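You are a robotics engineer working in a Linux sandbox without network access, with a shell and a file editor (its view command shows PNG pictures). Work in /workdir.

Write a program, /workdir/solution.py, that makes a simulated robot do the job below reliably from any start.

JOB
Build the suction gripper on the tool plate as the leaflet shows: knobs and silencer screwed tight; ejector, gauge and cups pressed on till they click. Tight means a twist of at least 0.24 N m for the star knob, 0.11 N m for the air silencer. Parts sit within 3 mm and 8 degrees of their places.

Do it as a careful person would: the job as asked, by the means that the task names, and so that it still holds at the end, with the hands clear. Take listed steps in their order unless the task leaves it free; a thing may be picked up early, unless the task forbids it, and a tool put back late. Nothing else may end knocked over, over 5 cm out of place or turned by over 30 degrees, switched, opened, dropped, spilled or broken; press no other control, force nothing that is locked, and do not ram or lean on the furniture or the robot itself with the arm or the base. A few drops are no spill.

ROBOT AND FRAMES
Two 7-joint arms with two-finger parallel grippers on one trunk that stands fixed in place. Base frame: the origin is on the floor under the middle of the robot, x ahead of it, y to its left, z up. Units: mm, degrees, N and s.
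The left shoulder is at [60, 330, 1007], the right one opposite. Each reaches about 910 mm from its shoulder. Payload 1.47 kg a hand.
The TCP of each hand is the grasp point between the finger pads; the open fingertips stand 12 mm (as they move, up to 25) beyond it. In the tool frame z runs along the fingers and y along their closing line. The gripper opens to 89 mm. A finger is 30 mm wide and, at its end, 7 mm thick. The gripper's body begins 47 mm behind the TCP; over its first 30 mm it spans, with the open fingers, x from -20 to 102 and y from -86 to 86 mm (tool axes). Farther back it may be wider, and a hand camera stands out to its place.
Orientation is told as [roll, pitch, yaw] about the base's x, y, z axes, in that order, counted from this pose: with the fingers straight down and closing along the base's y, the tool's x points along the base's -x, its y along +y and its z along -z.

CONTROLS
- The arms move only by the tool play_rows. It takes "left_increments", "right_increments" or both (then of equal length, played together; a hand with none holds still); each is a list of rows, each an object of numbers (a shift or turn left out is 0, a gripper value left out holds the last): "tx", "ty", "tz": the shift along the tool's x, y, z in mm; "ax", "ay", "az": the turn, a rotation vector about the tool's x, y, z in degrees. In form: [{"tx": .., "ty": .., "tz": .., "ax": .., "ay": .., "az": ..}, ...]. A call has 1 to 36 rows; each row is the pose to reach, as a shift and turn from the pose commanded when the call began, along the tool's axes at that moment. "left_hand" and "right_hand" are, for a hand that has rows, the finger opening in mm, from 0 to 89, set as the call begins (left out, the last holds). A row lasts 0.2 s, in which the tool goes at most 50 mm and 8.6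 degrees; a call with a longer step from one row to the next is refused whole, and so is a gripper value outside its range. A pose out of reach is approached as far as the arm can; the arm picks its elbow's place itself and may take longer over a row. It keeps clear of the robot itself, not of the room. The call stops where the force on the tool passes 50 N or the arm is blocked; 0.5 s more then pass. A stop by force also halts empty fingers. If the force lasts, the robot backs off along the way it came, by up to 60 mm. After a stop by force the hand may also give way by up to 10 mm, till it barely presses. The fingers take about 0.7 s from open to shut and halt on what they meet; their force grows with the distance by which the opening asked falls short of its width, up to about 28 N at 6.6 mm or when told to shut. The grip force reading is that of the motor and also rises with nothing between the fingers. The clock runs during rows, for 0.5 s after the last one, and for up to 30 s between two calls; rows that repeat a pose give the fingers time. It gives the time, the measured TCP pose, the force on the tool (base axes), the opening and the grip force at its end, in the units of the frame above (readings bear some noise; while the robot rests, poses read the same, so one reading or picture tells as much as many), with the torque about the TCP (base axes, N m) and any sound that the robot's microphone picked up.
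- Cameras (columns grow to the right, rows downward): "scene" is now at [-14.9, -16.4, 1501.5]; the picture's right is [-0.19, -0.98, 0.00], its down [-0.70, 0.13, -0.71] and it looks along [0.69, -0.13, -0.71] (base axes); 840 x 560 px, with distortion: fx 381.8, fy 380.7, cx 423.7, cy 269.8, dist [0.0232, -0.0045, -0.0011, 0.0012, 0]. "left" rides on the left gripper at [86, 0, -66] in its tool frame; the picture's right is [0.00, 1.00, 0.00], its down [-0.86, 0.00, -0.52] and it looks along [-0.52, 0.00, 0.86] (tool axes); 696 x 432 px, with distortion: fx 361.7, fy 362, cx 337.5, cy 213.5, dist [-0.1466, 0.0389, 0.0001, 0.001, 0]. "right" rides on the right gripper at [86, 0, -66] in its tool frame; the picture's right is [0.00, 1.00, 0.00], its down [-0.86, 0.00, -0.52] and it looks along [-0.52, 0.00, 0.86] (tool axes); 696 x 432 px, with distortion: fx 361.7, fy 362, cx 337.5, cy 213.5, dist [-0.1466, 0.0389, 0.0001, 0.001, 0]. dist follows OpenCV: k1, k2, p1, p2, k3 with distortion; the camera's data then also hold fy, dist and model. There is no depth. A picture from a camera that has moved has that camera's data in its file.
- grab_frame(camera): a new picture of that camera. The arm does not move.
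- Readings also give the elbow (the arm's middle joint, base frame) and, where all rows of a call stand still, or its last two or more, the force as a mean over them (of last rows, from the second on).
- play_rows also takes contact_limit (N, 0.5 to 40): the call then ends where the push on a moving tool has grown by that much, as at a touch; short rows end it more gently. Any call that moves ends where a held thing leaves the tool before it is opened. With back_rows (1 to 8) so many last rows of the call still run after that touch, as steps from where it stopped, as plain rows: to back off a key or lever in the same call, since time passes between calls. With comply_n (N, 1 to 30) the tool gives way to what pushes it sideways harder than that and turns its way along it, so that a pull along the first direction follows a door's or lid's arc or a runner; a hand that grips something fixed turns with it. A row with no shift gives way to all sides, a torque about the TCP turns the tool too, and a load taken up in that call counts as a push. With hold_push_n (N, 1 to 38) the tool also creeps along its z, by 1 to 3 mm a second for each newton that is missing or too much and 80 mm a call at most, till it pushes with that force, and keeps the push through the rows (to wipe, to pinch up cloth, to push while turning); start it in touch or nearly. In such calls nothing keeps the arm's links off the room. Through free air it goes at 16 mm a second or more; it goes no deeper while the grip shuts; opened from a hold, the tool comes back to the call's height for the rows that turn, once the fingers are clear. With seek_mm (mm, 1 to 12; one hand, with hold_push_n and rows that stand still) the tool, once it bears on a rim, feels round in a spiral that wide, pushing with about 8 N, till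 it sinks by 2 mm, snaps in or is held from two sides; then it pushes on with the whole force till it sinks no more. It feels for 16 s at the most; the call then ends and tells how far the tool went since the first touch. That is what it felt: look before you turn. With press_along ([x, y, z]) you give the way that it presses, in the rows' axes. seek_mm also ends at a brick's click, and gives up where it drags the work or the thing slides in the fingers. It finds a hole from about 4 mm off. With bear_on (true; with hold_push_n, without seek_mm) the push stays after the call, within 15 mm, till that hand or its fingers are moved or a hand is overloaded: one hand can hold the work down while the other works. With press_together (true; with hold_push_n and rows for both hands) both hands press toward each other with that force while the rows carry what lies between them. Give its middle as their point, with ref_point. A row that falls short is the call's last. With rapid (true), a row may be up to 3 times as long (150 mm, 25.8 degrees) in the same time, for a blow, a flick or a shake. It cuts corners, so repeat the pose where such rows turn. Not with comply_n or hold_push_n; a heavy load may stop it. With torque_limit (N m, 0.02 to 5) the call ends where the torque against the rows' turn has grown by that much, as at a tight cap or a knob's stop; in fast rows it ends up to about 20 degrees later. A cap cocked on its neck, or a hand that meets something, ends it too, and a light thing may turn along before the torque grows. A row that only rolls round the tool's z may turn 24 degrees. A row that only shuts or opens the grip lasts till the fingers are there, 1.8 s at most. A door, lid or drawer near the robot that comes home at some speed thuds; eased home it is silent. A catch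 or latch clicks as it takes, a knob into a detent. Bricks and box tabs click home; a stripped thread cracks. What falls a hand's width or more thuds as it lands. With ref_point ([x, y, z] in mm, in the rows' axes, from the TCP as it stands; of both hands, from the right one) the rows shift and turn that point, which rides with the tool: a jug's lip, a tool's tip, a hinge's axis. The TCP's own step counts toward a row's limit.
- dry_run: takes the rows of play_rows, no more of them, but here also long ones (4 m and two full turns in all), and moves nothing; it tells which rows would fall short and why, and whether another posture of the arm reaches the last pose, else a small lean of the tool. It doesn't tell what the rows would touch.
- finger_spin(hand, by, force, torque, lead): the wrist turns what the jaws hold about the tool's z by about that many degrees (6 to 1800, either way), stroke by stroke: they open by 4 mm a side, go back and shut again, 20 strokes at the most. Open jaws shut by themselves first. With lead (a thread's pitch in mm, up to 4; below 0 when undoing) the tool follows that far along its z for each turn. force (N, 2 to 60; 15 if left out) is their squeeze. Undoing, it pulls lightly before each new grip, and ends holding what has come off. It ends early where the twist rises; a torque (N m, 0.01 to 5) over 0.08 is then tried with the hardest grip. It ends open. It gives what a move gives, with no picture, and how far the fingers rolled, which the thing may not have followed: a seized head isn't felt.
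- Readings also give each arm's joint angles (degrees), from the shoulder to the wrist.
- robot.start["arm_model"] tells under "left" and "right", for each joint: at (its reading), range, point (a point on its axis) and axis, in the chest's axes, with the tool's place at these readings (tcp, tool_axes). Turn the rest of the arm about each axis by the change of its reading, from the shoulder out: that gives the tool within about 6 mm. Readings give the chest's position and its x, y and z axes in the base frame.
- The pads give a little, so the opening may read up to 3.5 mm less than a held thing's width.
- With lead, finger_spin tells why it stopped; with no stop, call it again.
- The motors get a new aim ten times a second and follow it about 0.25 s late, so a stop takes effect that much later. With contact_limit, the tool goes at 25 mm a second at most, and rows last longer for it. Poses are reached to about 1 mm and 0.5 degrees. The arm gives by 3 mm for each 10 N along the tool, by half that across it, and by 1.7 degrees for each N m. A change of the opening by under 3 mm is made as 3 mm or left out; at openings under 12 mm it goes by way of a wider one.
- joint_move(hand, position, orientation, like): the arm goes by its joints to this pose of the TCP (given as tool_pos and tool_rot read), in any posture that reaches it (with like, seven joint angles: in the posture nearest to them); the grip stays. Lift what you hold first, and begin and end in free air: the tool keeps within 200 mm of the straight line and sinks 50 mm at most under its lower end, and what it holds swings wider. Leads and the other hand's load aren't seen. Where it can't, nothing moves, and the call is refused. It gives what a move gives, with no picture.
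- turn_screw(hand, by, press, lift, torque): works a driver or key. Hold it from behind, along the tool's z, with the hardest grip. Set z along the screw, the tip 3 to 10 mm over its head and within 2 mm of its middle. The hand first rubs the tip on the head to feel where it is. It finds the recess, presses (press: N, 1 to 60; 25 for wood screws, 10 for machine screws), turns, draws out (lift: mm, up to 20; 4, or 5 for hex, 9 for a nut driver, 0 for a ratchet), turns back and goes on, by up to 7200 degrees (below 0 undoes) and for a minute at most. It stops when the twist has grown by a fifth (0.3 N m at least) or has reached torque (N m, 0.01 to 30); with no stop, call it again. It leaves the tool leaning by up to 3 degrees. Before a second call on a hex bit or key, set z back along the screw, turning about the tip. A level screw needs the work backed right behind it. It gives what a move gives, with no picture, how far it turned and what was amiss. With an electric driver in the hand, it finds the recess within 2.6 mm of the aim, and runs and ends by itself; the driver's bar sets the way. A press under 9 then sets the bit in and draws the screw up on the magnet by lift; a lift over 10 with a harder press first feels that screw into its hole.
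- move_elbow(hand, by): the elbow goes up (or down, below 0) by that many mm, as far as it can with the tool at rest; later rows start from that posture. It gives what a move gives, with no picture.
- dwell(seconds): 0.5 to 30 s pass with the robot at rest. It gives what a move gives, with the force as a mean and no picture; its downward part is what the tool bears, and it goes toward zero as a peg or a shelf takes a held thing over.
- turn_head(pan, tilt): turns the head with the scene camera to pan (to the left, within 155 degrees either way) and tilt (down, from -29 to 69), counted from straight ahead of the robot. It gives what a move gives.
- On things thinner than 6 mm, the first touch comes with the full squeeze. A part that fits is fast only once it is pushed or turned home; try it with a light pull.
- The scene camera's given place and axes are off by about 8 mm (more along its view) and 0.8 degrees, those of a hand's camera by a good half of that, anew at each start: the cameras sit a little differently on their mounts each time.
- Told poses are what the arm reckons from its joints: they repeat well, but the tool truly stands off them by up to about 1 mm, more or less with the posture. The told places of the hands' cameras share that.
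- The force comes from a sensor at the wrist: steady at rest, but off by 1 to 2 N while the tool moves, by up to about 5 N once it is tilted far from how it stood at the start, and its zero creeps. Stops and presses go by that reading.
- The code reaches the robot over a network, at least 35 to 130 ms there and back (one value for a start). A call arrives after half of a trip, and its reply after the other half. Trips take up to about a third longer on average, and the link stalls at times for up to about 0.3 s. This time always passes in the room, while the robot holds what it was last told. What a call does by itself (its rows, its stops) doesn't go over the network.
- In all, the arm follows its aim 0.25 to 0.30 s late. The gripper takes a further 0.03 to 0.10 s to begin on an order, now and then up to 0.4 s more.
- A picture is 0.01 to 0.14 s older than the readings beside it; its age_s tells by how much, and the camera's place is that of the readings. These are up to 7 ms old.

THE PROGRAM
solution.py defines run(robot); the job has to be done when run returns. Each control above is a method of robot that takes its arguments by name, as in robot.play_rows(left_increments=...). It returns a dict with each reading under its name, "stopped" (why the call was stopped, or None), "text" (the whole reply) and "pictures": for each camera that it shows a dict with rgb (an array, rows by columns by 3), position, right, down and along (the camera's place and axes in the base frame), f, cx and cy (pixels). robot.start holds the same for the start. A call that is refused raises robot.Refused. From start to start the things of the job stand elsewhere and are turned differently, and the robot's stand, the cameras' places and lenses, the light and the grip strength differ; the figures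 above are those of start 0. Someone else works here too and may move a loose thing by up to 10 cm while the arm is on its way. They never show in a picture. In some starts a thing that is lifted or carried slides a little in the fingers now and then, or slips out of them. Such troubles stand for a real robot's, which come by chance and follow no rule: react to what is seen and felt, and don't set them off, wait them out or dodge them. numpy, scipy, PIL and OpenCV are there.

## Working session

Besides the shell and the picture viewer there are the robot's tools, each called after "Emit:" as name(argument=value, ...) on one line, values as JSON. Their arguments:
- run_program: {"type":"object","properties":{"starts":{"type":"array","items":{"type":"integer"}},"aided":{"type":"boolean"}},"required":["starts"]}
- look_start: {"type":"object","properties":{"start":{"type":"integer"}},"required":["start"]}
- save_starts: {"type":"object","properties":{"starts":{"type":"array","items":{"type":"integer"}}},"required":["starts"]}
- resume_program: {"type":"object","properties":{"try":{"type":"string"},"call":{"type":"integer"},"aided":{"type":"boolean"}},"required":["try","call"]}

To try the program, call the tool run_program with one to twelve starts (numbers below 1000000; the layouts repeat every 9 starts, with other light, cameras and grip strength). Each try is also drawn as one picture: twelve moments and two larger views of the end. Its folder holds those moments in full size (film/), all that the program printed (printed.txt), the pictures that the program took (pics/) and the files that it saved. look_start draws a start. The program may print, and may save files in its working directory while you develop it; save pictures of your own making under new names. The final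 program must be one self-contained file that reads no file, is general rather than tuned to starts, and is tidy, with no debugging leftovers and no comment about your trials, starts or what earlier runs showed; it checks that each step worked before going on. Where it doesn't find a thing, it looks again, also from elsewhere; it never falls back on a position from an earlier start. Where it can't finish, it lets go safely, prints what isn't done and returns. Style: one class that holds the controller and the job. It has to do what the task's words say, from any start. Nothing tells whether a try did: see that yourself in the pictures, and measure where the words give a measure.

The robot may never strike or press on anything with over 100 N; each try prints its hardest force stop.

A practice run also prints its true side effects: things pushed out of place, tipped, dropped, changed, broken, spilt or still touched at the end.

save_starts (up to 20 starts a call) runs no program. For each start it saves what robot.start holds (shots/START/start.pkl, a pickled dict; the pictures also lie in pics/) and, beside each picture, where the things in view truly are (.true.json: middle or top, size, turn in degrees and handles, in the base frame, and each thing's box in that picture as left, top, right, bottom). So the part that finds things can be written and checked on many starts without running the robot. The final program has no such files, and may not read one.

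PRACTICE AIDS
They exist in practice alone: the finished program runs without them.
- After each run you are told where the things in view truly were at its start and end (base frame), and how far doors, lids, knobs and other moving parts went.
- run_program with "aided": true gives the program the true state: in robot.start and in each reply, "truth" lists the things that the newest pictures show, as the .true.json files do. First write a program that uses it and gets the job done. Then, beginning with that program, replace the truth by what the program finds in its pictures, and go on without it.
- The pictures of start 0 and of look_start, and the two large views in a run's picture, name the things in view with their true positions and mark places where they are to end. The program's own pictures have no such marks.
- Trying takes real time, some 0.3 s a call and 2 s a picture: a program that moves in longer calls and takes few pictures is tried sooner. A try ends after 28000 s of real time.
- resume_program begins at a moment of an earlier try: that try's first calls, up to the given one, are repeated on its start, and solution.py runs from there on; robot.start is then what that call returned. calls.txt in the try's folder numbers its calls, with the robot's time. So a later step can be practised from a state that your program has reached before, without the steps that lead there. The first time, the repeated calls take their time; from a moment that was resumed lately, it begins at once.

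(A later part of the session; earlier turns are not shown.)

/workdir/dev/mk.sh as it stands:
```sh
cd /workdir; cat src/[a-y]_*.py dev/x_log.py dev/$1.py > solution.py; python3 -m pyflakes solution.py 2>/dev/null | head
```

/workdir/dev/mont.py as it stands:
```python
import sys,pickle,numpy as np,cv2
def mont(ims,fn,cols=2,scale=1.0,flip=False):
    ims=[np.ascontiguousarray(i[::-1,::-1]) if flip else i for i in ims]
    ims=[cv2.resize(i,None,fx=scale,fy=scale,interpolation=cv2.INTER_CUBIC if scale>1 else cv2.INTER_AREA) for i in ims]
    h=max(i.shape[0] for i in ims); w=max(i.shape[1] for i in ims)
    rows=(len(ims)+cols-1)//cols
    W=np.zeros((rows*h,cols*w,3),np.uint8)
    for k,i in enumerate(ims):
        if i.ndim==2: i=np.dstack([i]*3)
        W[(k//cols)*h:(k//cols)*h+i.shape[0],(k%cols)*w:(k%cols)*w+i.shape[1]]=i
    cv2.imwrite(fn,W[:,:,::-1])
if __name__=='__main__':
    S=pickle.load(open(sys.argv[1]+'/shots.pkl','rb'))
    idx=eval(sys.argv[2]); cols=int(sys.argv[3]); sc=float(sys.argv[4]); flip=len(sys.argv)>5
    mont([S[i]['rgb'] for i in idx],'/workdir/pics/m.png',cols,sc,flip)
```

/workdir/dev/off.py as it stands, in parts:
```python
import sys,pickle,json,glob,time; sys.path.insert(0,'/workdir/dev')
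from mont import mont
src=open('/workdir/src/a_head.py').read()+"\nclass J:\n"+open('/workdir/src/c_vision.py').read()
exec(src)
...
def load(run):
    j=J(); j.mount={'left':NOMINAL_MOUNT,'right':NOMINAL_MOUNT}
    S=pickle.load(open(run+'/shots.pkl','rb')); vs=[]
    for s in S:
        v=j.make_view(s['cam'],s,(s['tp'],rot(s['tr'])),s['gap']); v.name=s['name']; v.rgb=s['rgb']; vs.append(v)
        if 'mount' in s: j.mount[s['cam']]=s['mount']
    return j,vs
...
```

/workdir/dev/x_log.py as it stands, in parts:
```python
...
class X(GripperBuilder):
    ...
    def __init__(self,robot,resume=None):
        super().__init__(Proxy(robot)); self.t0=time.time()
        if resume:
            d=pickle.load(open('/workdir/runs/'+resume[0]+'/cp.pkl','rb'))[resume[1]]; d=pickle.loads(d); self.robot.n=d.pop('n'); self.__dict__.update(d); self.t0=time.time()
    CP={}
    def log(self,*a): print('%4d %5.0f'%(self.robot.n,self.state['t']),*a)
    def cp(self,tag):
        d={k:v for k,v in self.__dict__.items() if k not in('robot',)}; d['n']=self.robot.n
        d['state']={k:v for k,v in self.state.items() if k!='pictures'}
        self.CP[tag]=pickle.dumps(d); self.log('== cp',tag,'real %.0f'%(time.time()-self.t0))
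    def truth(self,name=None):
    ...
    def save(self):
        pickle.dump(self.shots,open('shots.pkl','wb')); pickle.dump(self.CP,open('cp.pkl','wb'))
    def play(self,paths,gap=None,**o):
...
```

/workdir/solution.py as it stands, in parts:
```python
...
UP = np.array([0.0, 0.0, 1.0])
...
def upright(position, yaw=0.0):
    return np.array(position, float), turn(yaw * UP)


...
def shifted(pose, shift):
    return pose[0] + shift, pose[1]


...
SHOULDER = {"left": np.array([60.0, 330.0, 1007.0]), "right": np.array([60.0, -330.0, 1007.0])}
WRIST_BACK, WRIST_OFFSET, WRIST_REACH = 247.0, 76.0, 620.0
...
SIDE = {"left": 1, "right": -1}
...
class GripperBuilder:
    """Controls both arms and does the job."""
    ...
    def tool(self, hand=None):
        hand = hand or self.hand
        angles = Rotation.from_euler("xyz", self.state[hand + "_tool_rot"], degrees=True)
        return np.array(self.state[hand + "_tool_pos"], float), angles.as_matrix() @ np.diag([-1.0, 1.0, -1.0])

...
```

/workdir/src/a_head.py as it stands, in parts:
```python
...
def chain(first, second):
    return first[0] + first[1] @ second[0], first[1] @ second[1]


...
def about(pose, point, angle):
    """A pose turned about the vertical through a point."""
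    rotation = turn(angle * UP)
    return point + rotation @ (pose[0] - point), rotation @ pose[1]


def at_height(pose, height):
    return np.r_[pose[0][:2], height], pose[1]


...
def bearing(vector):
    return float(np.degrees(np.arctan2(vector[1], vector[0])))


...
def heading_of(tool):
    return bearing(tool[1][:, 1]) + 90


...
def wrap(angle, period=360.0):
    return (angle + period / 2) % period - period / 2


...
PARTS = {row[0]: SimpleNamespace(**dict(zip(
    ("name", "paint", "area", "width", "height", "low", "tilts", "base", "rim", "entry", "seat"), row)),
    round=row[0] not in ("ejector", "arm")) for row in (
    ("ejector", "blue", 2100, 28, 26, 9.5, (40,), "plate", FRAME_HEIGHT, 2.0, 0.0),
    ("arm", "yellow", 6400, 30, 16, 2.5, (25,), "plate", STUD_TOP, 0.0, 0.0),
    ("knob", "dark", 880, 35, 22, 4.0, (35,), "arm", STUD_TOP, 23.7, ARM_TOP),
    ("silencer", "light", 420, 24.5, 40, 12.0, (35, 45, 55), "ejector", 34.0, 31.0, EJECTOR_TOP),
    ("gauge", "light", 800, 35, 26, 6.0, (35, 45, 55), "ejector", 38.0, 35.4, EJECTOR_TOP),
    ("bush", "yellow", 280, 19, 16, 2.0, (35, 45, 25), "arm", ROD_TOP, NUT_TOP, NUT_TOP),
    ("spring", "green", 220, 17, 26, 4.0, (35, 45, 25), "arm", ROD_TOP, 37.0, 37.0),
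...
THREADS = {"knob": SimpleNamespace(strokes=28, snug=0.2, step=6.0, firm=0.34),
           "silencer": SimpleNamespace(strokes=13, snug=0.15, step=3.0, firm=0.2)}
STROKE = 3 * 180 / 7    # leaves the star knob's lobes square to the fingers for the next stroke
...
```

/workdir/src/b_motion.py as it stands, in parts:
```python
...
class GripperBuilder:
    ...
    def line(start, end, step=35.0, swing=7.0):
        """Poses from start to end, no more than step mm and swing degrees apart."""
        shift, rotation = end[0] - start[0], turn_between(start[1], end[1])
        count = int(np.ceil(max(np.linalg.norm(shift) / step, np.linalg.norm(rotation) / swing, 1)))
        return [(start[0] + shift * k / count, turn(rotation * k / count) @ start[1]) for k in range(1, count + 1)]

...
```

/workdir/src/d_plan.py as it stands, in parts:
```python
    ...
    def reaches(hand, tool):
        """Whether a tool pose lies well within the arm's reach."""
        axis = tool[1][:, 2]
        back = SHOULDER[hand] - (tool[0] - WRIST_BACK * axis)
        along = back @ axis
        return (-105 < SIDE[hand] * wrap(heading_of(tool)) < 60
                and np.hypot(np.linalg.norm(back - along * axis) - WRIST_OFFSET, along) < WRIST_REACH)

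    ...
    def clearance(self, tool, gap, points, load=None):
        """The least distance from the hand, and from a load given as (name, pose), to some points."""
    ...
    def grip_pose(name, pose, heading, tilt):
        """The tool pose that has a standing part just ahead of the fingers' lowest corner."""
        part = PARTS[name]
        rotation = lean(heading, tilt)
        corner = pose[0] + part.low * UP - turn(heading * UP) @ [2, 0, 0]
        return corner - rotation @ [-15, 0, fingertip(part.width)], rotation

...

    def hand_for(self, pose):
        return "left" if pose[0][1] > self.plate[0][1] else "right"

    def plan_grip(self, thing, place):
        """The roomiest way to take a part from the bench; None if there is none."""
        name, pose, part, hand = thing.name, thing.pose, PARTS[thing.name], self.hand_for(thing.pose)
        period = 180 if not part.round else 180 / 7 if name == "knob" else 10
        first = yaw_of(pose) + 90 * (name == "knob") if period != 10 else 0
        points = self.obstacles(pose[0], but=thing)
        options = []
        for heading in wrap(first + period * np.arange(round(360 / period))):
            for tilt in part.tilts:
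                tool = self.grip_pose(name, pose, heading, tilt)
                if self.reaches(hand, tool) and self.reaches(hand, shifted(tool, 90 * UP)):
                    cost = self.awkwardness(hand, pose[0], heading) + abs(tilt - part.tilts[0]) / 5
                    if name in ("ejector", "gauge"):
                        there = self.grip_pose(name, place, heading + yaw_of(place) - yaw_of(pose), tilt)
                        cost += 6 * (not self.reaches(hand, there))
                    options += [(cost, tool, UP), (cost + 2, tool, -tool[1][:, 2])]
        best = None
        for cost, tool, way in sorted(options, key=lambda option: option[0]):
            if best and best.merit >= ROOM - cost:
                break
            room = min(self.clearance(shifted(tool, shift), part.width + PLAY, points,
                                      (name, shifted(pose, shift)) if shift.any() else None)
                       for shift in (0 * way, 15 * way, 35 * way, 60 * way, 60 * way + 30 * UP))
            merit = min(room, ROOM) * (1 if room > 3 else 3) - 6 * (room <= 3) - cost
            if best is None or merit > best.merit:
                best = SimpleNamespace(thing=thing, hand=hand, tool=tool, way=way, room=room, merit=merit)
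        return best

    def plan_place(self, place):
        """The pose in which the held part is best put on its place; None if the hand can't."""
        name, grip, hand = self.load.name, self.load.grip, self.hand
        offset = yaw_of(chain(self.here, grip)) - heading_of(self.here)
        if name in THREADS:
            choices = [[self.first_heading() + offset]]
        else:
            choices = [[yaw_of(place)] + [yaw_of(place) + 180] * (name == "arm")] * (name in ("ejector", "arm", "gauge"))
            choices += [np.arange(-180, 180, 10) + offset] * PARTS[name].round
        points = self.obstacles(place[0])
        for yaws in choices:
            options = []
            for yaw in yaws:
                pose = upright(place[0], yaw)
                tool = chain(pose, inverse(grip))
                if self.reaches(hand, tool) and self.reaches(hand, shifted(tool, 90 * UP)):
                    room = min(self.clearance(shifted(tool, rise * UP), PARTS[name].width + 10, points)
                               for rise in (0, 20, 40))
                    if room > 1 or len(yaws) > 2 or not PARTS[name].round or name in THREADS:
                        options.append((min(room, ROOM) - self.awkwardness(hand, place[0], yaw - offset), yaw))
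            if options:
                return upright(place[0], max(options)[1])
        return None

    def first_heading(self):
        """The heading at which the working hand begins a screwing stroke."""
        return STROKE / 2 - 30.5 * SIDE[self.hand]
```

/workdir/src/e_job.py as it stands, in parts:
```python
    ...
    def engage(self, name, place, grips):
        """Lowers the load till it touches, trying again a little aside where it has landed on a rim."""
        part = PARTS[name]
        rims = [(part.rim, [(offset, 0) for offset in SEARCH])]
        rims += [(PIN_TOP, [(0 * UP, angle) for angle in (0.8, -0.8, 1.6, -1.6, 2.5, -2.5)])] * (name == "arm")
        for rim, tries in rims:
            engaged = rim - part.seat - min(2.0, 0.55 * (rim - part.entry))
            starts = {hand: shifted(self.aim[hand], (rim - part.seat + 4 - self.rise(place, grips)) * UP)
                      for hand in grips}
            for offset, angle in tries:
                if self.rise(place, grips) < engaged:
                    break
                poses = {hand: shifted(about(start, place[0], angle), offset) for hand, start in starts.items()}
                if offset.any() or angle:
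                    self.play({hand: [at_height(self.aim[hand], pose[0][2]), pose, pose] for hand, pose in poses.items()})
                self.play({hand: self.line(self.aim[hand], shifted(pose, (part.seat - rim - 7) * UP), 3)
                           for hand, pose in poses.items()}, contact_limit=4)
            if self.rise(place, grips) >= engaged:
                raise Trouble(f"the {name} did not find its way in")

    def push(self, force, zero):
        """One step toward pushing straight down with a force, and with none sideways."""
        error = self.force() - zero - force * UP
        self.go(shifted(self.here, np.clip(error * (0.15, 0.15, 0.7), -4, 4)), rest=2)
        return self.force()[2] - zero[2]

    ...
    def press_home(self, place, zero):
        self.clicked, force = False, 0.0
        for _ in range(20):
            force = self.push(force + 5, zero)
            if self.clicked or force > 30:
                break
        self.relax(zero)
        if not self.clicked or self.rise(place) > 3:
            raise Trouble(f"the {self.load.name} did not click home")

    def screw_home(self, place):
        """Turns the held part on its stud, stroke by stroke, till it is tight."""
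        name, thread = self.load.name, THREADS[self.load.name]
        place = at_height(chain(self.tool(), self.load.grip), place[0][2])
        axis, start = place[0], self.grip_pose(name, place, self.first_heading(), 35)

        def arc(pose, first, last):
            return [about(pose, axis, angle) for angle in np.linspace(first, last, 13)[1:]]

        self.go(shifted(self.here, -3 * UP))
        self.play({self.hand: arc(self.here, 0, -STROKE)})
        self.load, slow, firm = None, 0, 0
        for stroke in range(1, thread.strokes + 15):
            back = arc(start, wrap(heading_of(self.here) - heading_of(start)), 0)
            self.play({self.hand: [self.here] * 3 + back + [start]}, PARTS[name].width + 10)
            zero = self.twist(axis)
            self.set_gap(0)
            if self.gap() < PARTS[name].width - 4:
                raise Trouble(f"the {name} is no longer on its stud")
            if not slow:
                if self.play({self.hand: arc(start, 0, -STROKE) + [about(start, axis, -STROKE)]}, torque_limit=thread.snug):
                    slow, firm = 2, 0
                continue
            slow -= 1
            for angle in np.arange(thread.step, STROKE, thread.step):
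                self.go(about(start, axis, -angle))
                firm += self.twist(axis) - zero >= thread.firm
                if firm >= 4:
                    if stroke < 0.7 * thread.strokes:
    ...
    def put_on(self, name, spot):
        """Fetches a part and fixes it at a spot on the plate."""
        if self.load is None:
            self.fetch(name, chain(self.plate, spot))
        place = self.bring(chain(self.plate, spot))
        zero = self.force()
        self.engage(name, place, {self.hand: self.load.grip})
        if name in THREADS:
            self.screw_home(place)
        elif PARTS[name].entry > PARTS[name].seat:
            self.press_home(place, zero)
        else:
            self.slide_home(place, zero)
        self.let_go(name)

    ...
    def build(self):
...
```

Emit:
run_program(starts=[0], aided=true)

```text
start 0: the program ran to its end; ended at 52 s after 34 calls; force stops 0; side effects: none; picture: runs/018_start0/film.png
truly, at the start (base frame, mm): cup arm middle [673.0, 124.0, 778.0], turned 30.0 degrees; guide bush middle [611.0, -167.0, 748.0], turned 86.0 degrees; coil spring middle [611.0, -103.0, 753.0], turned 106.0 degrees; guide bush middle [550.0, -179.0, 748.0], turned 103.0 degrees; coil spring middle [529.0, -226.0, 753.0], turned 95.0 degrees; cup arm middle [750.0, 245.0, 778.0], turned -3.0 degrees; guide bush middle [530.0, -301.0, 748.0], turned 67.0 degrees; coil spring middle [656.0, -265.0, 753.0], turned 64.0 degrees; guide bush middle [550.0, -356.0, 748.0], turned 119.0 degrees; coil spring middle [749.0, -297.0, 753.0], turned 79.0 degrees; star knob middle [532.0, 306.0, 751.0], turned 61.0 degrees; suction cup middle [739.0, -249.0, 760.0], turned 88.0 degrees; suction cup middle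 [587.0, -254.0, 760.0], turned 85.0 degrees; star knob middle [544.0, 388.0, 751.0], turned 120.0 degrees; suction cup middle [700.0, -155.0, 760.0], turned 113.0 degrees; suction cup middle [719.0, -365.0, 760.0], turned 117.0 degrees
truly, at the end (base frame, mm): cup arm middle [673.0, 124.0, 778.0], turned 30.0 degrees; guide bush middle [611.0, -167.0, 748.0], turned 86.0 degrees; coil spring middle [611.0, -103.0, 753.0], turned 106.0 degrees; guide bush middle [550.0, -179.0, 748.0], turned 103.0 degrees; coil spring middle [529.0, -226.0, 753.0], turned 95.0 degrees; cup arm middle [750.0, 245.0, 778.0], turned -3.0 degrees; guide bush middle [530.0, -301.0, 748.0], turned 67.0 degrees; coil spring middle [656.0, -265.0, 753.0], turned 64.0 degrees; guide bush middle [550.0, -356.0, 748.0], turned 119.0 degrees; coil spring middle [749.0, -297.0, 753.0], turned 79.0 degrees; star knob middle [532.0, 306.0, 751.0], turned 61.0 degrees; suction cup middle [739.0, -249.0, 760.0], turned 88.0 degrees; suction cup middle [587.0, -254.0, 760.0], turned 85.0 degrees; star knob middle [544.0, 388.0, 751.0], turned 120.0 degrees; suction cup middle [700.0, -155.0, 760.0], turned 113.0 degrees; suction cup middle [719.0, -365.0, 760.0], turned 117.0 degrees
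  11    19 cal right 5 0.15 (710.6 -20.2 785.7 y0 t0)
  13    22   notice #5 +spring[ 656 -266] +spring[ 749 -298] +bush[ 612 -167] +cup[ 719 -365] +cup[ 739 -249]
  15    25   notice #6 +spring[ 530 -227] +spring[ 612 -104] +bush[ 531 -301] +bush[ 550 -357] +cup[ 587 -255] +cup[ 700 -156]
  17    28   notice #7 +bush[ 551 -179]
  28    44 cal left 5 0.15 (709.5 -20.4 784.5 y-0 t0)
  30    47   notice #13 +silencer[896 301] +arm[750 245] +gauge[810 389]
  32    49   notice #14 +knob[532 306] +knob[545 389] +arm[674 123] +ejector[711 352]
  34    52 == cp 0 real 57
  34    52 STEP 0 ejector [0. 0. 0.]
Traceback (most recent call last):
  File "solution.py", line 1185, in run
    j.prepare(); j.build(); j.log('DONE real %.0f'%(time.time()-j.t0))
                 ~~~~~~~^^
  File "solution.py", line 1091, in build
    self.do_step(name, upright([x, y, PARTS[name].seat], yaw))
    ~~~~~~~~~~~~^^^^^^^^^^^^^^^^^^^^^^^^^^^^^^^^^^^^^^^^^^^^^^
  File "solution.py", line 1181, in do_step
    self.cp(len(self.fitted)); self.log('STEP',len(self.fitted),name,spot[0]); return super().do_step(name,spot)
                                                                                      ~~~~~~~~~~~~~~~^^^^^^^^^^^
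  File "solution.py", line 1076, in do_step
    self.put_on(name, spot)
    ~~~~~~~~~~~^^^^^^^^^^^^
  File "solution.py", line 1026, in put_on
    self.fetch(name, chain(self.plate, spot))
    ~~~~~~~~~~^^^^^^^^^^^^^^^^^^^^^^^^^^^^^^^
  File "solution.py", line 844, in fetch
    if self.pick_up(plan, place):
       ~~~~~~~~~~~~^^^^^^^^^^^^^
  File "solution.py", line 1155, in pick_up
    self.place=None; self.log('  pick',plan.thing.name,fp(plan.thing.pose),'hd %.0f tilt %.0f room %.1f'%(wrap(heading_of(plan.tool)),180-tilt_of(plan.tool),plan.room),'slant'*(plan.way[2]<.99))
                                                                                                                                                                        ~~~~~~~^^~~~~~~~~~~~~~~~~
TypeError: can't multiply sequence by non-int of type 'numpy.bool'
```

```bash
cd /workdir && sed -i "s/'slant'\*(plan.way\[2\]<.99)/'slant'*int(plan.way[2]<.99)/" dev/x_log.py && sed -i "s/\[offset, 0) for/&/" src/e_job.py && sh dev/mk.sh full
```

```text
(no output)
```

Emit:
run_program(starts=[0], aided=true)

```text
start 0: the program ran to its end; ended at 337 s after 238 calls; force stops 0; side effects: none; picture: runs/019_start0/film.png
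truly, at the start (base frame, mm): cup arm middle [673.0, 124.0, 778.0], turned 30.0 degrees; guide bush middle [611.0, -167.0, 748.0], turned 86.0 degrees; coil spring middle [611.0, -103.0, 753.0], turned 106.0 degrees; guide bush middle [550.0, -179.0, 748.0], turned 103.0 degrees; coil spring middle [529.0, -226.0, 753.0], turned 95.0 degrees; cup arm middle [750.0, 245.0, 778.0], turned -3.0 degrees; guide bush middle [530.0, -301.0, 748.0], turned 67.0 degrees; coil spring middle [656.0, -265.0, 753.0], turned 64.0 degrees; guide bush middle [550.0, -356.0, 748.0], turned 119.0 degrees; coil spring middle [749.0, -297.0, 753.0], turned 79.0 degrees; star knob middle [532.0, 306.0, 751.0], turned 61.0 degrees; suction cup middle [739.0, -249.0, 760.0], turned 88.0 degrees; suction cup middle [587.0, -254.0, 760.0], turned 85.0 degrees; star knob middle [544.0, 388.0, 751.0], turned 120.0 degrees; suction cup middle [700.0, -155.0, 760.0], turned 113.0 degrees; suction cup middle [719.0, -365.0, 760.0], turned 117.0 degrees
truly, at the end (base frame, mm): cup arm middle [640.0, -20.0, 823.0], turned -90.0 degrees; guide bush middle [611.0, -167.0, 748.0], turned 86.0 degrees; coil spring middle [611.0, -103.0, 753.0], turned 106.0 degrees; guide bush middle [550.0, -179.0, 748.0], turned 103.0 degrees; coil spring middle [529.0, -226.0, 753.0], turned 95.0 degrees; cup arm middle [780.0, -20.0, 823.0], turned -90.0 degrees; guide bush middle [530.0, -301.0, 748.0], turned 67.0 degrees; coil spring middle [656.0, -265.0, 753.0], turned 64.0 degrees; guide bush middle [550.0, -356.0, 748.0], turned 119.0 degrees; coil spring middle [749.0, -297.0, 753.0], turned 79.0 degrees; star knob middle [531.0, 305.0, 751.0], turned 61.0 degrees; suction cup middle [739.0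, -249.0, 760.0], turned 88.0 degrees; suction cup middle [587.0, -254.0, 760.0], turned 85.0 degrees; star knob middle [543.0, 386.0, 751.0], turned 120.0 degrees; suction cup middle [700.0, -155.0, 760.0], turned 113.0 degrees; suction cup middle [719.0, -365.0, 760.0], turned 117.0 degrees
rue [-0.3  0.3 37.1] tilt 0
 122   182    measure #29 [ 0.  -0.1  0. ] 0.1  hd -90
 127   189      touch [ 0.2 -0.1 11.1] F [-1.3  0.9 -1.8] gap 29.9
 129   191      touch [-0.1 -0.3 11.5] F [-0.8  0.5 -3. ] gap 29.9
 131   194      touch [-0.   0.  11.4] F [-1.2  0.3 -3.1] gap 29.9
 133   197      touch [ 0.6 -0.2 12.6] F [-0.6  0.1 -2.6] gap 29.9
 135   199      touch [ 0.4 -0.5 12.3] F [-0.8  0.4 -3.5] gap 29.9
 137   201      touch [ 0.5 -0.3 12.7] F [-0.6  0.2 -2.5] gap 29.9
 139   204      touch [ 0.2 -0.4 12.4] F [-0.1  0.7 -2.3] gap 29.9
Trouble: the arm did not find its way in
 141   213      touch [ 32.9 144.3 -44.1] F [ 0.1  0.6 -3. ] gap 29.9
 143   216 == cp 2 real 215
 143   216 STEP 2 arm [-70.   0.   0.]
 143   216   pick arm (673.0 124.1 740.4 y30 t0) hd 30 tilt 25 room 15.6 
 156   229    load #32 [-0.2  0.2  0. ] sup 1.00/146 gap 29.9  true [ 0.5 -0.5 37.5] tilt 0
 159   237    load #33 [-0.1  0.   0. ] sup 0.96/145 gap 29.9  true [-0.1  0.5 37.6] tilt 0
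 159   237    measure #33 [-0.1 -0.3  0. ] 0.1  hd -90
 164   244      touch [-0.  0.  1.] F [-0.2  0.4 -2.9] gap 29.9
 166   246 == cp 3 real 241
 166   246 STEP 3 knob [70.  0. 16.]
 166   246   pick knob (543.9 388.5 739.8 y29 t0) hd 16 tilt 35 room 12.2 
 179   264    load #36 [0.1 0.1 0. ] sup 0.78/119 gap 34.6  true [-0.1  0.4 11. ] tilt 1
Trouble: the knob can't be brought to its place
 184   272 == cp 3 real 259
 184   272 STEP 3 knob [70.  0. 16.]
 184   272   pick knob (544.1 388.3 740.0 y-21 t0) hd 17 tilt 35 room 13.0 
 197   285    load #39 [-0.3 -0.1 -0. ] sup 0.73/119 gap 34.6  true [ 0.4  0.2 11. ] tilt 1
Trouble: the knob can't be brought to its place
 202   293 == cp 3 real 274
 202   293 STEP 3 knob [70.  0. 16.]
 202   293   pick knob (543.9 387.7 740.0 y-21 t0) hd 17 tilt 35 room 11.1 
 215   306    load #42 [-0.6  0.1  0. ] sup 0.74/119 gap 34.6  true [ 1.3  0.1 11. ] tilt 1
Trouble: the knob can't be brought to its place
 220   314 == cp 3 real 289
 220   314 STEP 3 knob [70.  0. 16.]
 220   314   pick knob (531.7 305.0 739.9 y128 t0) hd -14 tilt 35 room 40.6 
 233   329    load #45 [-0.3  0.1  0. ] sup 0.76/120 gap 34.9  true [ 0.9  0.2 11. ] tilt 0
Trouble: the knob can't be brought to its place
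Traceback (most recent call last):
  File "solution.py", line 1185, in run
    j.prepare(); j.build(); j.log('DONE real %.0f'%(time.time()-j.t0))
                 ~~~~~~~^^
  File "solution.py", line 1100, in build
    raise Trouble("gave up")
<run_path>.Trouble: gave up
```

```bash
cd /workdir && sed -n 8,60p runs/019_start0/printed.txt | cut -c1-230
```

```text
  34    52   notice #15 +knob[544 389]
  34    52 == cp 0 real 57
  34    52 STEP 0 ejector [0. 0. 0.]
  34    52   pick ejector (710.0 353.1 739.8 y-83 t0) hd -83 tilt 40 room 34.9 
  47    70    load #18 [0.1 0.2 0. ] sup 0.80/175 gap 28.1 
  50    76    load #19 [ 0.1 -0.2 -0. ] sup 0.90/175 gap 28.1 
  50    76    measure #19 [-0.3  0.2  0. ] 0.1  hd -90
  52    79      touch [ 0.6 -0.1  2.5] F [-0.9  0.1  0.2] gap 28.1
  58    86    ! ['heard: snap']
  66    95    press 4/2.4 8/2.4 13/2.3 16/2.2 20/2.0 23/0.8 rise 0.9
  68    98 == cp 1 real 107
  68    98 STEP 1 arm [70.  0.  0.]
  68    98   pick arm (749.3 244.5 739.8 y-3 t0) hd -3 tilt 25 room 10.8 
  79   113    load #22 [-0.1  0.2  0. ] sup 1.00/144 gap 29.9  true [ 0.6  0.1 37.5] tilt 0
  82   119    load #23 [-0.1  0.  -0. ] sup 0.93/144 gap 29.9  true [-0.4  0.  36.9] tilt 0
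  82   119    measure #23 [ 0.2 -0.2  0. ] 0.0  hd -90
  87   126      touch [-0.6 -0.1  0.8] F [-0.2  0.4 -3. ] gap 29.9
  91   133    measure #24 [-0.4 -0.5  0. ] -0.2  hd -25
  97   141    measure #25 [-0.8 -0.3  0. ] -0.1  hd 25
 106   156      touch [array([777.3,  78.2, 843.1]), array([ 776.6, -119.4,  843.8])] [[-1.1, -1.1, -0.6], [-0.4, 2.0, 0.0]]
 108   159 == cp 2 real 168
 108   159 STEP 2 arm [-70.   0.   0.]
 108   159   pick arm (672.7 123.2 739.7 y30 t0) hd 30 tilt 25 room 14.3 
 119   175    load #28 [-0.3  0.1  0. ] sup 1.00/145 gap 29.9  true [ 0.6 -0.7 37.6] tilt 0
 122   182    load #29 [-0.1  0.1 -0. ] sup 0.97/145 gap 29.9  true [-0.3  0.3 37.1] tilt 0
 122   182    measure #29 [ 0.  -0.1  0. ] 0.1  hd -90
 127   189      touch [ 0.2 -0.1 11.1] F [-1.3  0.9 -1.8] gap 29.9
 129   191      touch [-0.1 -0.3 11.5] F [-0.8  0.5 -3. ] gap 29.9
 131   194      touch [-0.   0.  11.4] F [-1.2  0.3 -3.1] gap 29.9
 133   197      touch [ 0.6 -0.2 12.6] F [-0.6  0.1 -2.6] gap 29.9
 135   199      touch [ 0.4 -0.5 12.3] F [-0.8  0.4 -3.5] gap 29.9
 137   201      touch [ 0.5 -0.3 12.7] F [-0.6  0.2 -2.5] gap 29.9
 139   204      touch [ 0.2 -0.4 12.4] F [-0.1  0.7 -2.3] gap 29.9
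Trouble: the arm did not find its way in
 141   213      touch [ 32.9 144.3 -44.1] F [ 0.1  0.6 -3. ] gap 29.9
 143   216 == cp 2 real 215
 143   216 STEP 2 arm [-70.   0.   0.]
 143   216   pick arm (673.0 124.1 740.4 y30 t0) hd 30 tilt 25 room 15.6 
 156   229    load #32 [-0.2  0.2  0. ] sup 1.00/146 gap 29.9  true [ 0.5 -0.5 37.5] tilt 0
 159   237    load #33 [-0.1  0.   0. ] sup 0.96/145 gap 29.9  true [-0.1  0.5 37.6] tilt 0
 159   237    measure #33 [-0.1 -0.3  0. ] 0.1  hd -90
 164   244      touch [-0.  0.  1.] F [-0.2  0.4 -2.9] gap 29.9
 166   246 == cp 3 real 241
 166   246 STEP 3 knob [70.  0. 16.]
 166   246   pick knob (543.9 388.5 739.8 y29 t0) hd 16 tilt 35 room 12.2 
 179   264    load #36 [0.1 0.1 0. ] sup 0.78/119 gap 34.6  true [-0.1  0.4 11. ] tilt 1
Trouble: the knob can't be brought to its place
 184   272 == cp 3 real 259
 184   272 STEP 3 knob [70.  0. 16.]
 184   272   pick knob (544.1 388.3 740.0 y-21 t0) hd 17 tilt 35 room 13.0 
 197   285    load #39 [-0.3 -0.1 -0. ] sup 0.73/119 gap 34.6  true [ 0.4  0.2 11. ] tilt 1
Trouble: the knob can't be brought to its place
 202   293 == cp 3 real 274
```

```bash
cd /workdir && cat > dev/t5.py <<'E'
exec(open('/workdir/solution.py').read())
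def val(hand,tool):
    axis = tool[1][:, 2]; back = SHOULDER[hand] - (tool[0] - WRIST_BACK * axis); along = back @ axis
    return np.hypot(np.linalg.norm(back - along * axis) - WRIST_OFFSET, along)
G=GripperBuilder.grip_pose
for name,p,hand in (('knob',[780,-20,801],'left'),('knob',[780,-20,801],'right'),('bush',[780,78,806],'right'),('cup',[780,78,848],'right'),('bush',[780,-118,806],'right'),('gauge',[710,9,811],'left')):
  for tilt in (25,35,45):
    s=SIDE[hand]
    print(name,p,tilt,[ '%d:%d/%d'%(h*s,val(hand,G(name,upright(p),h*s,tilt)),val(hand,shifted(G(name,upright(p),h*s,tilt),90*UP))) for h in (30,8,-10,-30,-50,-69,-90)])
E
python3 dev/t5.py
```

```text
knob [780, -20, 801] 25 ['30:674/684', '8:646/656', '-10:632/642', '-30:629/638', '-50:637/647', '-69:656/666', '-90:687/697']
knob [780, -20, 801] 35 ['30:655/663', '8:616/622', '-10:598/603', '-30:593/598', '-50:605/610', '-69:630/637', '-90:673/681']
knob [780, -20, 801] 45 ['30:641/645', '8:593/594', '-10:572/571', '-30:566/565', '-50:579/579', '-69:610/613', '-90:664/668']
knob [780, -20, 801] 25 ['-30:653/664', '-8:627/637', '10:615/624', '30:613/622', '50:623/632', '69:643/653', '90:675/686']
knob [780, -20, 801] 35 ['-30:633/641', '-8:596/602', '10:580/585', '30:577/582', '50:591/597', '69:619/626', '90:663/672']
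knob [780, -20, 801] 45 ['-30:618/621', '-8:572/573', '10:553/553', '30:550/549', '50:566/566', '69:599/602', '90:655/660']
bush [780, 78, 806] 25 ['-30:706/717', '-8:676/686', '10:661/671', '30:655/664', '50:662/671', '69:679/689', '90:708/718']
bush [780, 78, 806] 35 ['-30:690/698', '-8:648/655', '10:627/633', '30:620/624', '50:628/633', '69:651/658', '90:692/700']
bush [780, 78, 806] 45 ['-30:677/682', '-8:625/628', '10:601/601', '30:592/591', '50:602/602', '69:629/632', '90:680/684']
cup [780, 78, 848] 25 ['-30:711/728', '-8:681/698', '10:666/682', '30:660/676', '50:666/683', '69:684/700', '90:713/730']
cup [780, 78, 848] 35 ['-30:693/708', '-8:651/665', '10:630/642', '30:622/634', '50:631/643', '69:654/668', '90:695/710']
cup [780, 78, 848] 45 ['-30:679/690', '-8:626/636', '10:600/608', '30:591/598', '50:601/609', '69:630/640', '90:681/692']
bush [780, -118, 806] 25 ['-30:611/622', '-8:588/598', '10:579/589', '30:581/592', '50:596/607', '69:619/631', '90:654/666']
bush [780, -118, 806] 35 ['-30:587/595', '-8:555/561', '10:543/549', '30:546/552', '50:566/573', '69:599/607', '90:647/657']
bush [780, -118, 806] 45 ['-30:568/572', '-8:529/530', '10:516/516', '30:520/519', '50:542/544', '69:583/587', '90:644/650']
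gauge [710, 9, 811] 25 ['30:600/614', '8:572/584', '-10:558/570', '-30:554/566', '-50:562/575', '-69:581/594', '-90:612/626']
gauge [710, 9, 811] 35 ['30:582/592', '8:542/551', '-10:523/530', '-30:518/525', '-50:529/537', '-69:555/565', '-90:599/609']
gauge [710, 9, 811] 45 ['30:568/574', '8:518/522', '-10:496/497', '-30:490/491', '-50:503/505', '-69:534/539', '-90:589/596']
```

```bash
cd /workdir && python3 - <<'E'
p='/workdir/src/a_head.py'; s=open(p).read()
s=s.replace('4.0, (35,), "arm"','4.0, (35, 40), "arm"').replace('(35, 45, 25)','(40, 35, 45, 25)')
open(p,'w').write(s)
p='/workdir/src/d_plan.py'; s=open(p).read()
s=s.replace('''            for tilt in part.tilts:
                tool = self.grip_pose(name, pose, heading, tilt)
''','''            for tilt in tilts:
                tool = self.grip_pose(name, pose, heading, tilt)
''')
s=s.replace('''        options = []
        for heading in wrap(first''','''        tilts, options = self.tilts_for(hand, name, place), []
        for heading in wrap(first''')
s=s.replace('''    def hand_for(''','''    def tilts_for(self, hand, name, place):
        """The tilts of a hand with which it can work a part at its place."""
        swings = (-STROKE / 2, STROKE / 2) if name in THREADS else (0,) if PARTS[name].round else ()
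        outward = bearing(place[0] - SHOULDER[hand])
        return [tilt for tilt in PARTS[name].tilts
                if all(self.reaches(hand, self.grip_pose(name, shifted(place, 20 * UP), outward + swing, tilt))
                       for swing in swings)]

    def hand_for(''')
s=s.replace("[[self.first_heading() + offset]]","[[self.first_heading(place) + offset]]")
s=s.replace('''                if self.reaches(hand, tool) and self.reaches(hand, shifted(tool, 90 * UP)):
                    room = min(self.clearance(shifted(tool, rise''','''                if self.reaches(hand, tool):
                    room = min(self.clearance(shifted(tool, rise''')
s=s.replace('''    def first_heading(self):''','''    def first_heading(self, place):''').replace("STROKE / 2 - 30.5 * SIDE[self.hand]","bearing(place[0] - SHOULDER[self.hand]) + STROKE / 2")
open(p,'w').write(s)
p='/workdir/src/e_job.py'; s=open(p).read()
s=s.replace('''        place = at_height(chain(self.tool(), self.load.grip), place[0][2])
        axis, start = place[0], self.grip_pose(name, place, self.first_heading(), 35)
''','''        tilt = self.tilts_for(self.hand, name, place)[0]
        place = at_height(chain(self.tool(), self.load.grip), place[0][2])
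        axis, start = place[0], self.grip_pose(name, place, self.first_heading(place), tilt)
''')
s=s.replace("for hand, pose in poses.items()}, contact_limit=4)","for hand, pose in poses.items()}, contact_limit=8)")
s=s.replace('''        self.clicked, force = False, 0.0
        for _ in range(20):
            force = self.push(force + 5, zero)
            if self.clicked or force > 30:
                break
''','''        force = 5.0
        for _ in range(20):
            if self.clicked or force > 30:
                break
            force = self.push(force + 5, zero)
''')
s=s.replace('''        zero = self.force()
        self.engage(''','''        zero, self.clicked = self.force(), False
        self.engage(''')
open(p,'w').write(s)
E
cat > dev/res.sh <<'E'
# usage: res.sh RUN step  -> builds a solution that resumes there; prints the call number
cd /workdir
cat > dev/resume.py <<F
def run(robot):
    j=X(robot,('$1',$2))
    try:
        j.build(); j.log('DONE real %.0f'%(time.time()-j.t0))
    except Exception: traceback.print_exc(file=__import__('sys').stdout)
    finally: j.save()
F
sh dev/mk.sh resume; grep "== cp $2 " runs/$1/printed.txt
E
sh dev/res.sh 019_start0 3
```

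```text
 166   246 == cp 3 real 241
 184   272 == cp 3 real 259
 202   293 == cp 3 real 274
 220   314 == cp 3 real 289
```

Emit:
resume_program(try="019_start0", call=220, aided=true)

```text
start 0: the program ran to its end; ended at 917 s after 260 calls; force stops 0; side effects: sg silencer is still touched; picture: runs/020_start0/film.png
truly, at the start (base frame, mm): cup arm middle [673.0, 124.0, 778.0], turned 30.0 degrees; guide bush middle [611.0, -167.0, 748.0], turned 86.0 degrees; coil spring middle [611.0, -103.0, 753.0], turned 106.0 degrees; guide bush middle [550.0, -179.0, 748.0], turned 103.0 degrees; coil spring middle [529.0, -226.0, 753.0], turned 95.0 degrees; cup arm middle [750.0, 245.0, 778.0], turned -3.0 degrees; guide bush middle [530.0, -301.0, 748.0], turned 67.0 degrees; coil spring middle [656.0, -265.0, 753.0], turned 64.0 degrees; guide bush middle [550.0, -356.0, 748.0], turned 119.0 degrees; coil spring middle [749.0, -297.0, 753.0], turned 79.0 degrees; star knob middle [532.0, 306.0, 751.0], turned 61.0 degrees; suction cup middle [739.0, -249.0, 760.0], turned 88.0 degrees; suction cup middle [587.0, -254.0, 760.0], turned 85.0 degrees; star knob middle [544.0, 388.0, 751.0], turned 120.0 degrees; suction cup middle [700.0, -155.0, 760.0], turned 113.0 degrees; suction cup middle [719.0, -365.0, 760.0], turned 117.0 degrees
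truly, at the end (base frame, mm): cup arm middle [640.0, -20.0, 823.0], turned -90.0 degrees; guide bush middle [611.0, -167.0, 748.0], turned 86.0 degrees; coil spring middle [611.0, -103.0, 753.0], turned 106.0 degrees; guide bush middle [550.0, -179.0, 748.0], turned 103.0 degrees; coil spring middle [529.0, -226.0, 753.0], turned 95.0 degrees; cup arm middle [780.0, -20.0, 823.0], turned -90.0 degrees; guide bush middle [530.0, -301.0, 748.0], turned 67.0 degrees; coil spring middle [656.0, -265.0, 753.0], turned 64.0 degrees; guide bush middle [550.0, -356.0, 748.0], turned 119.0 degrees; coil spring middle [749.0, -297.0, 753.0], turned 79.0 degrees; star knob middle [780.0, -20.0, 812.0], turned 30.0 degrees; suction cup middle [739.0, -249.0, 760.0], turned 88.0 degrees; suction cup middle [587.0, -254.0, 760.0], turned 85.0 degrees; star knob middle [640.0, -20.0, 812.0], turned 72.0 degrees; suction cup middle [700.0, -155.0, 760.0], turned 113.0 degrees; suction cup middle [719.0, -365.0, 760.0], turned 117.0 degrees
 -0.04 -0.03 -0.02 -0.05 -0.05 -0.02 -0.07 -0.07 -0.04 -0.05 -0.05 -0.03 -0.03 -0.05 -0.04 -0.05 -0.07 -0.06 -0.08 -0.04 -0.05 -0.05 -0.07 -0.06 -0.08 -0.05 0.16 0.34 0.06 0.28 0.10 0.61 0.44 0.32
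 453   880 == cp 5 real 363
 453   880 STEP 5 silencer [  0. -25.  26.]
 453   880   pick silencer (894.7 300.8 739.9 y0 t0) hd 0 tilt 45 room 26.5 
 466   896    load #10 [0.5 0.1 0. ] sup 0.65/55 gap 24.8 
 469   902    load #11 [0. 0. 0.] sup 0.60/55 gap 24.8 
 469   902    measure #11 [0.3 0.3 0. ] 0.2  hd 9
 471   905      touch [-1.3 -0.3  7. ] F [-1.9  1.  -0.6] gap 24.8
 473   908      touch [ 0.5 -0.2  7.9] F [-0.4  0.2 -0.1] gap 24.8
 475   910      touch [-1.   0.3  6.9] F [-0.9 -1.1 -0.7] gap 24.8
 477   913      touch [-0.9 -0.1  5.3] F [ 2.1 -1.6 -3.1] gap 24.8
 480   917    screw 0 
Traceback (most recent call last):
  File "solution.py", line 1194, in run
    j.build(); j.log('DONE real %.0f'%(time.time()-j.t0))
    ~~~~~~~^^
  File "solution.py", line 1100, in build
    self.do_step(name, upright([x, y, PARTS[name].seat], yaw))
    ~~~~~~~~~~~~^^^^^^^^^^^^^^^^^^^^^^^^^^^^^^^^^^^^^^^^^^^^^^
  File "solution.py", line 1190, in do_step
    self.cp(len(self.fitted)); self.log('STEP',len(self.fitted),name,spot[0]); return super().do_step(name,spot)
                                                                                      ~~~~~~~~~~~~~~~^^^^^^^^^^^
  File "solution.py", line 1085, in do_step
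    self.put_on(name, spot)
    ~~~~~~~~~~~^^^^^^^^^^^^
  File "solution.py", line 1040, in put_on
    self.screw_home(place)
    ~~~~~~~~~~~~~~~^^^^^^^
  File "solution.py", line 1187, in screw_home
    try: return super().screw_home(place)
                ~~~~~~~~~~~~~~~~~~^^^^^^^
  File "solution.py", line 1013, in screw_home
    self.play({self.hand: [self.here] * 3 + back + [start]}, PARTS[name].width + 10)
    ~~~~~~~~~^^^^^^^^^^^^^^^^^^^^^^^^^^^^^^^^^^^^^^^^^^^^^^^^^^^^^^^^^^^^^^^^^^^^^^^
  File "solution.py", line 1147, in play
    r=super().play(paths,gap,**o)
  File "solution.py", line 294, in play
    self.state = self.robot.play_rows(**order)
                 ~~~~~~~~~~~~~~~~~~~~^^^^^^^^^
  File "solution.py", line 1119, in g
    s.n+=1; s.last=f(**kw); return s.last
                   ~^^^^^^
Refused: row 4 steps farther than a row can; nothing moved
```

```bash
cd /workdir && head -22 runs/020_start0/printed.txt | cut -c1-330; cat > dev/v.py <<'E'
"""python3 dev/v.py RUN 'idx list' cols scale [crop]"""
import sys,pickle,cv2,numpy as np; sys.path.insert(0,'/workdir/dev')
from mont import mont
S=pickle.load(open('/workdir/runs/'+sys.argv[1]+'/shots.pkl','rb'))
ims=[]
for i in eval(sys.argv[2]):
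    im=cv2.imdecode(S[i]['jpg'],1)[:,:,::-1].copy()
    if len(sys.argv)>5: im=im[170:432,190:490].copy()
    im=(255*(im/255.)**0.75).astype(np.uint8)
    cv2.putText(im,str(i),(3,16),0,0.55,(255,0,255),2); ims.append(im)
mont(ims,'/workdir/pics/m.png',int(sys.argv[3]),float(sys.argv[4]))
E
python3 dev/v.py 020_start0 "[8,9,10,11]" 2 1
```

```text
 220   314 == cp 3 real 0
 220   314 STEP 3 knob [70.  0. 16.]
 220   314   pick knob (531.7 305.0 739.9 y128 t0) hd -14 tilt 40 room 40.6 
 233   329    load #2 [-0.2  0.1  0. ] sup 0.83/118 gap 34.9  true [ 0.7 -0.3 10.8] tilt 0
 236   336    load #3 [-0.  0.  0.] sup 0.77/118 gap 34.9  true [ 0.5 -0.1 10.9] tilt 0
 236   336    measure #3 [-0.1 -0.2  0. ] 0.0  hd 13
 241   342      touch [-0.2  0.6  7.6] F [0.1 0.3 0.1] gap 34.9
 334   596    screw 34 -0.04 -0.05 -0.03 -0.04 -0.05 -0.01 -0.09 -0.07 -0.06 -0.05 -0.03 -0.04 -0.01 -0.03 -0.05 -0.02 -0.03 -0.02 0.01 -0.01 -0.02 -0.04 -0.02 -0.02 -0.02 -0.01 -0.03 -0.06 -0.02 0.17 0.35 0.41 0.38 0.60
 336   598 == cp 4 real 189
 336   598 STEP 4 knob [-70.   0.  16.]
 336   598   pick knob (543.3 385.9 739.9 y31 t0) hd 18 tilt 35 room 415.6 
 350   615    load #6 [0.1 0.4 0. ] sup 0.79/118 gap 34.6  true [-0.  -0.1 11. ] tilt 0
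 353   622    load #7 [-0.5 -0.1  0. ] sup 0.75/118 gap 34.6  true [ 0.4  0.1 11. ] tilt 2
 353   622    measure #7 [-0.7 -0.1  0. ] 0.1  hd 8
 358   628      touch [0.1 0.3 7.9] F [0.2 0.1 0.4] gap 34.6
 451   878    screw 36 -0.04 -0.02 -0.04 -0.03 -0.02 -0.05 -0.05 -0.02 -0.07 -0.07 -0.04 -0.05 -0.05 -0.03 -0.03 -0.05 -0.04 -0.05 -0.07 -0.06 -0.08 -0.04 -0.05 -0.05 -0.07 -0.06 -0.08 -0.05 0.16 0.34 0.06 0.28 0.10 0.61 0.44 0.32
 453   880 == cp 5 real 363
 453   880 STEP 5 silencer [  0. -25.  26.]
 453   880   pick silencer (894.7 300.8 739.9 y0 t0) hd 0 tilt 45 room 26.5 
 466   896    load #10 [0.5 0.1 0. ] sup 0.65/55 gap 24.8 
 469   902    load #11 [0. 0. 0.] sup 0.60/55 gap 24.8 
 469   902    measure #11 [0.3 0.3 0. ] 0.2  hd 9
```

View /workdir/pics/m.png

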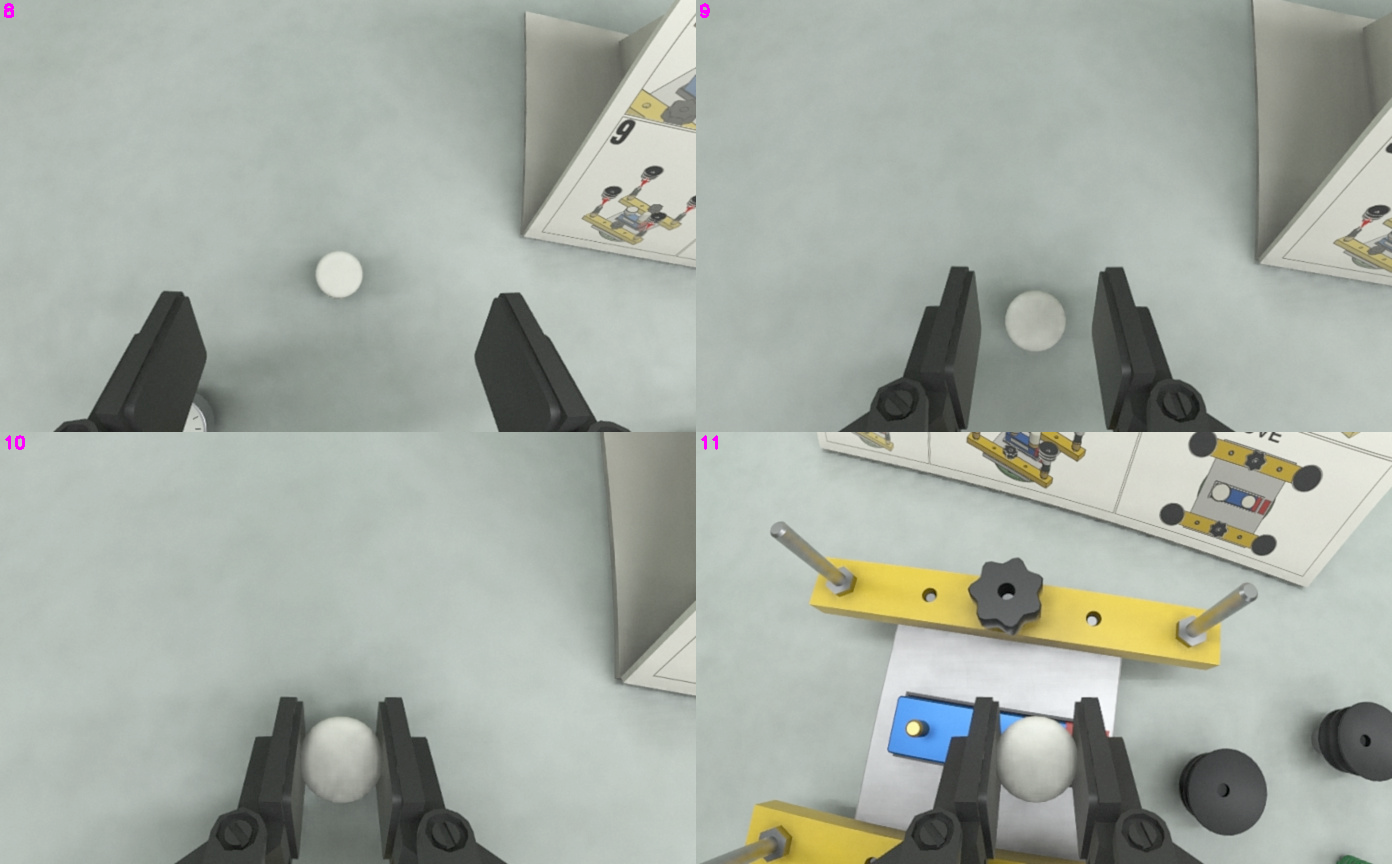

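```bash
cd /workdir && python3 - <<'E'
p='/workdir/src/e_job.py'; s=open(p).read()
s=s.replace('''np.linspace(first, last, 13)[1:]]''','''np.linspace(first, last, 11)[1:]]''')
s=s.replace('''            back = arc(start, wrap(heading_of(self.here) - heading_of(start)), 0)
            self.play({self.hand: [self.here] * 3 + back + [start]}, PARTS[name].width + 10)
''','''            angle = wrap(heading_of(self.here) - heading_of(start))
            back = self.line(self.here, about(start, axis, angle)) + arc(start, angle, 0)
            self.play({self.hand: [self.here] * 2 + back}, PARTS[name].width + 10)
''')
s=s.replace("arc(start, 0, -STROKE) + [about(start, axis, -STROKE)]}","arc(start, 0, -STROKE)}")
open(p,'w').write(s)
p='/workdir/dev/x_log.py'; s=open(p).read()
s=s.replace("self.CP[tag]=pickle.dumps(d)","self.CP[self.robot.n]=pickle.dumps(d)")
open(p,'w').write(s)
E
sh dev/res.sh 020_start0 5; sed -i 's/grep "== cp $2 "/grep -E "^ *$2 .*== cp"/' dev/res.sh
```

```text
 453   880 == cp 5 real 363
```

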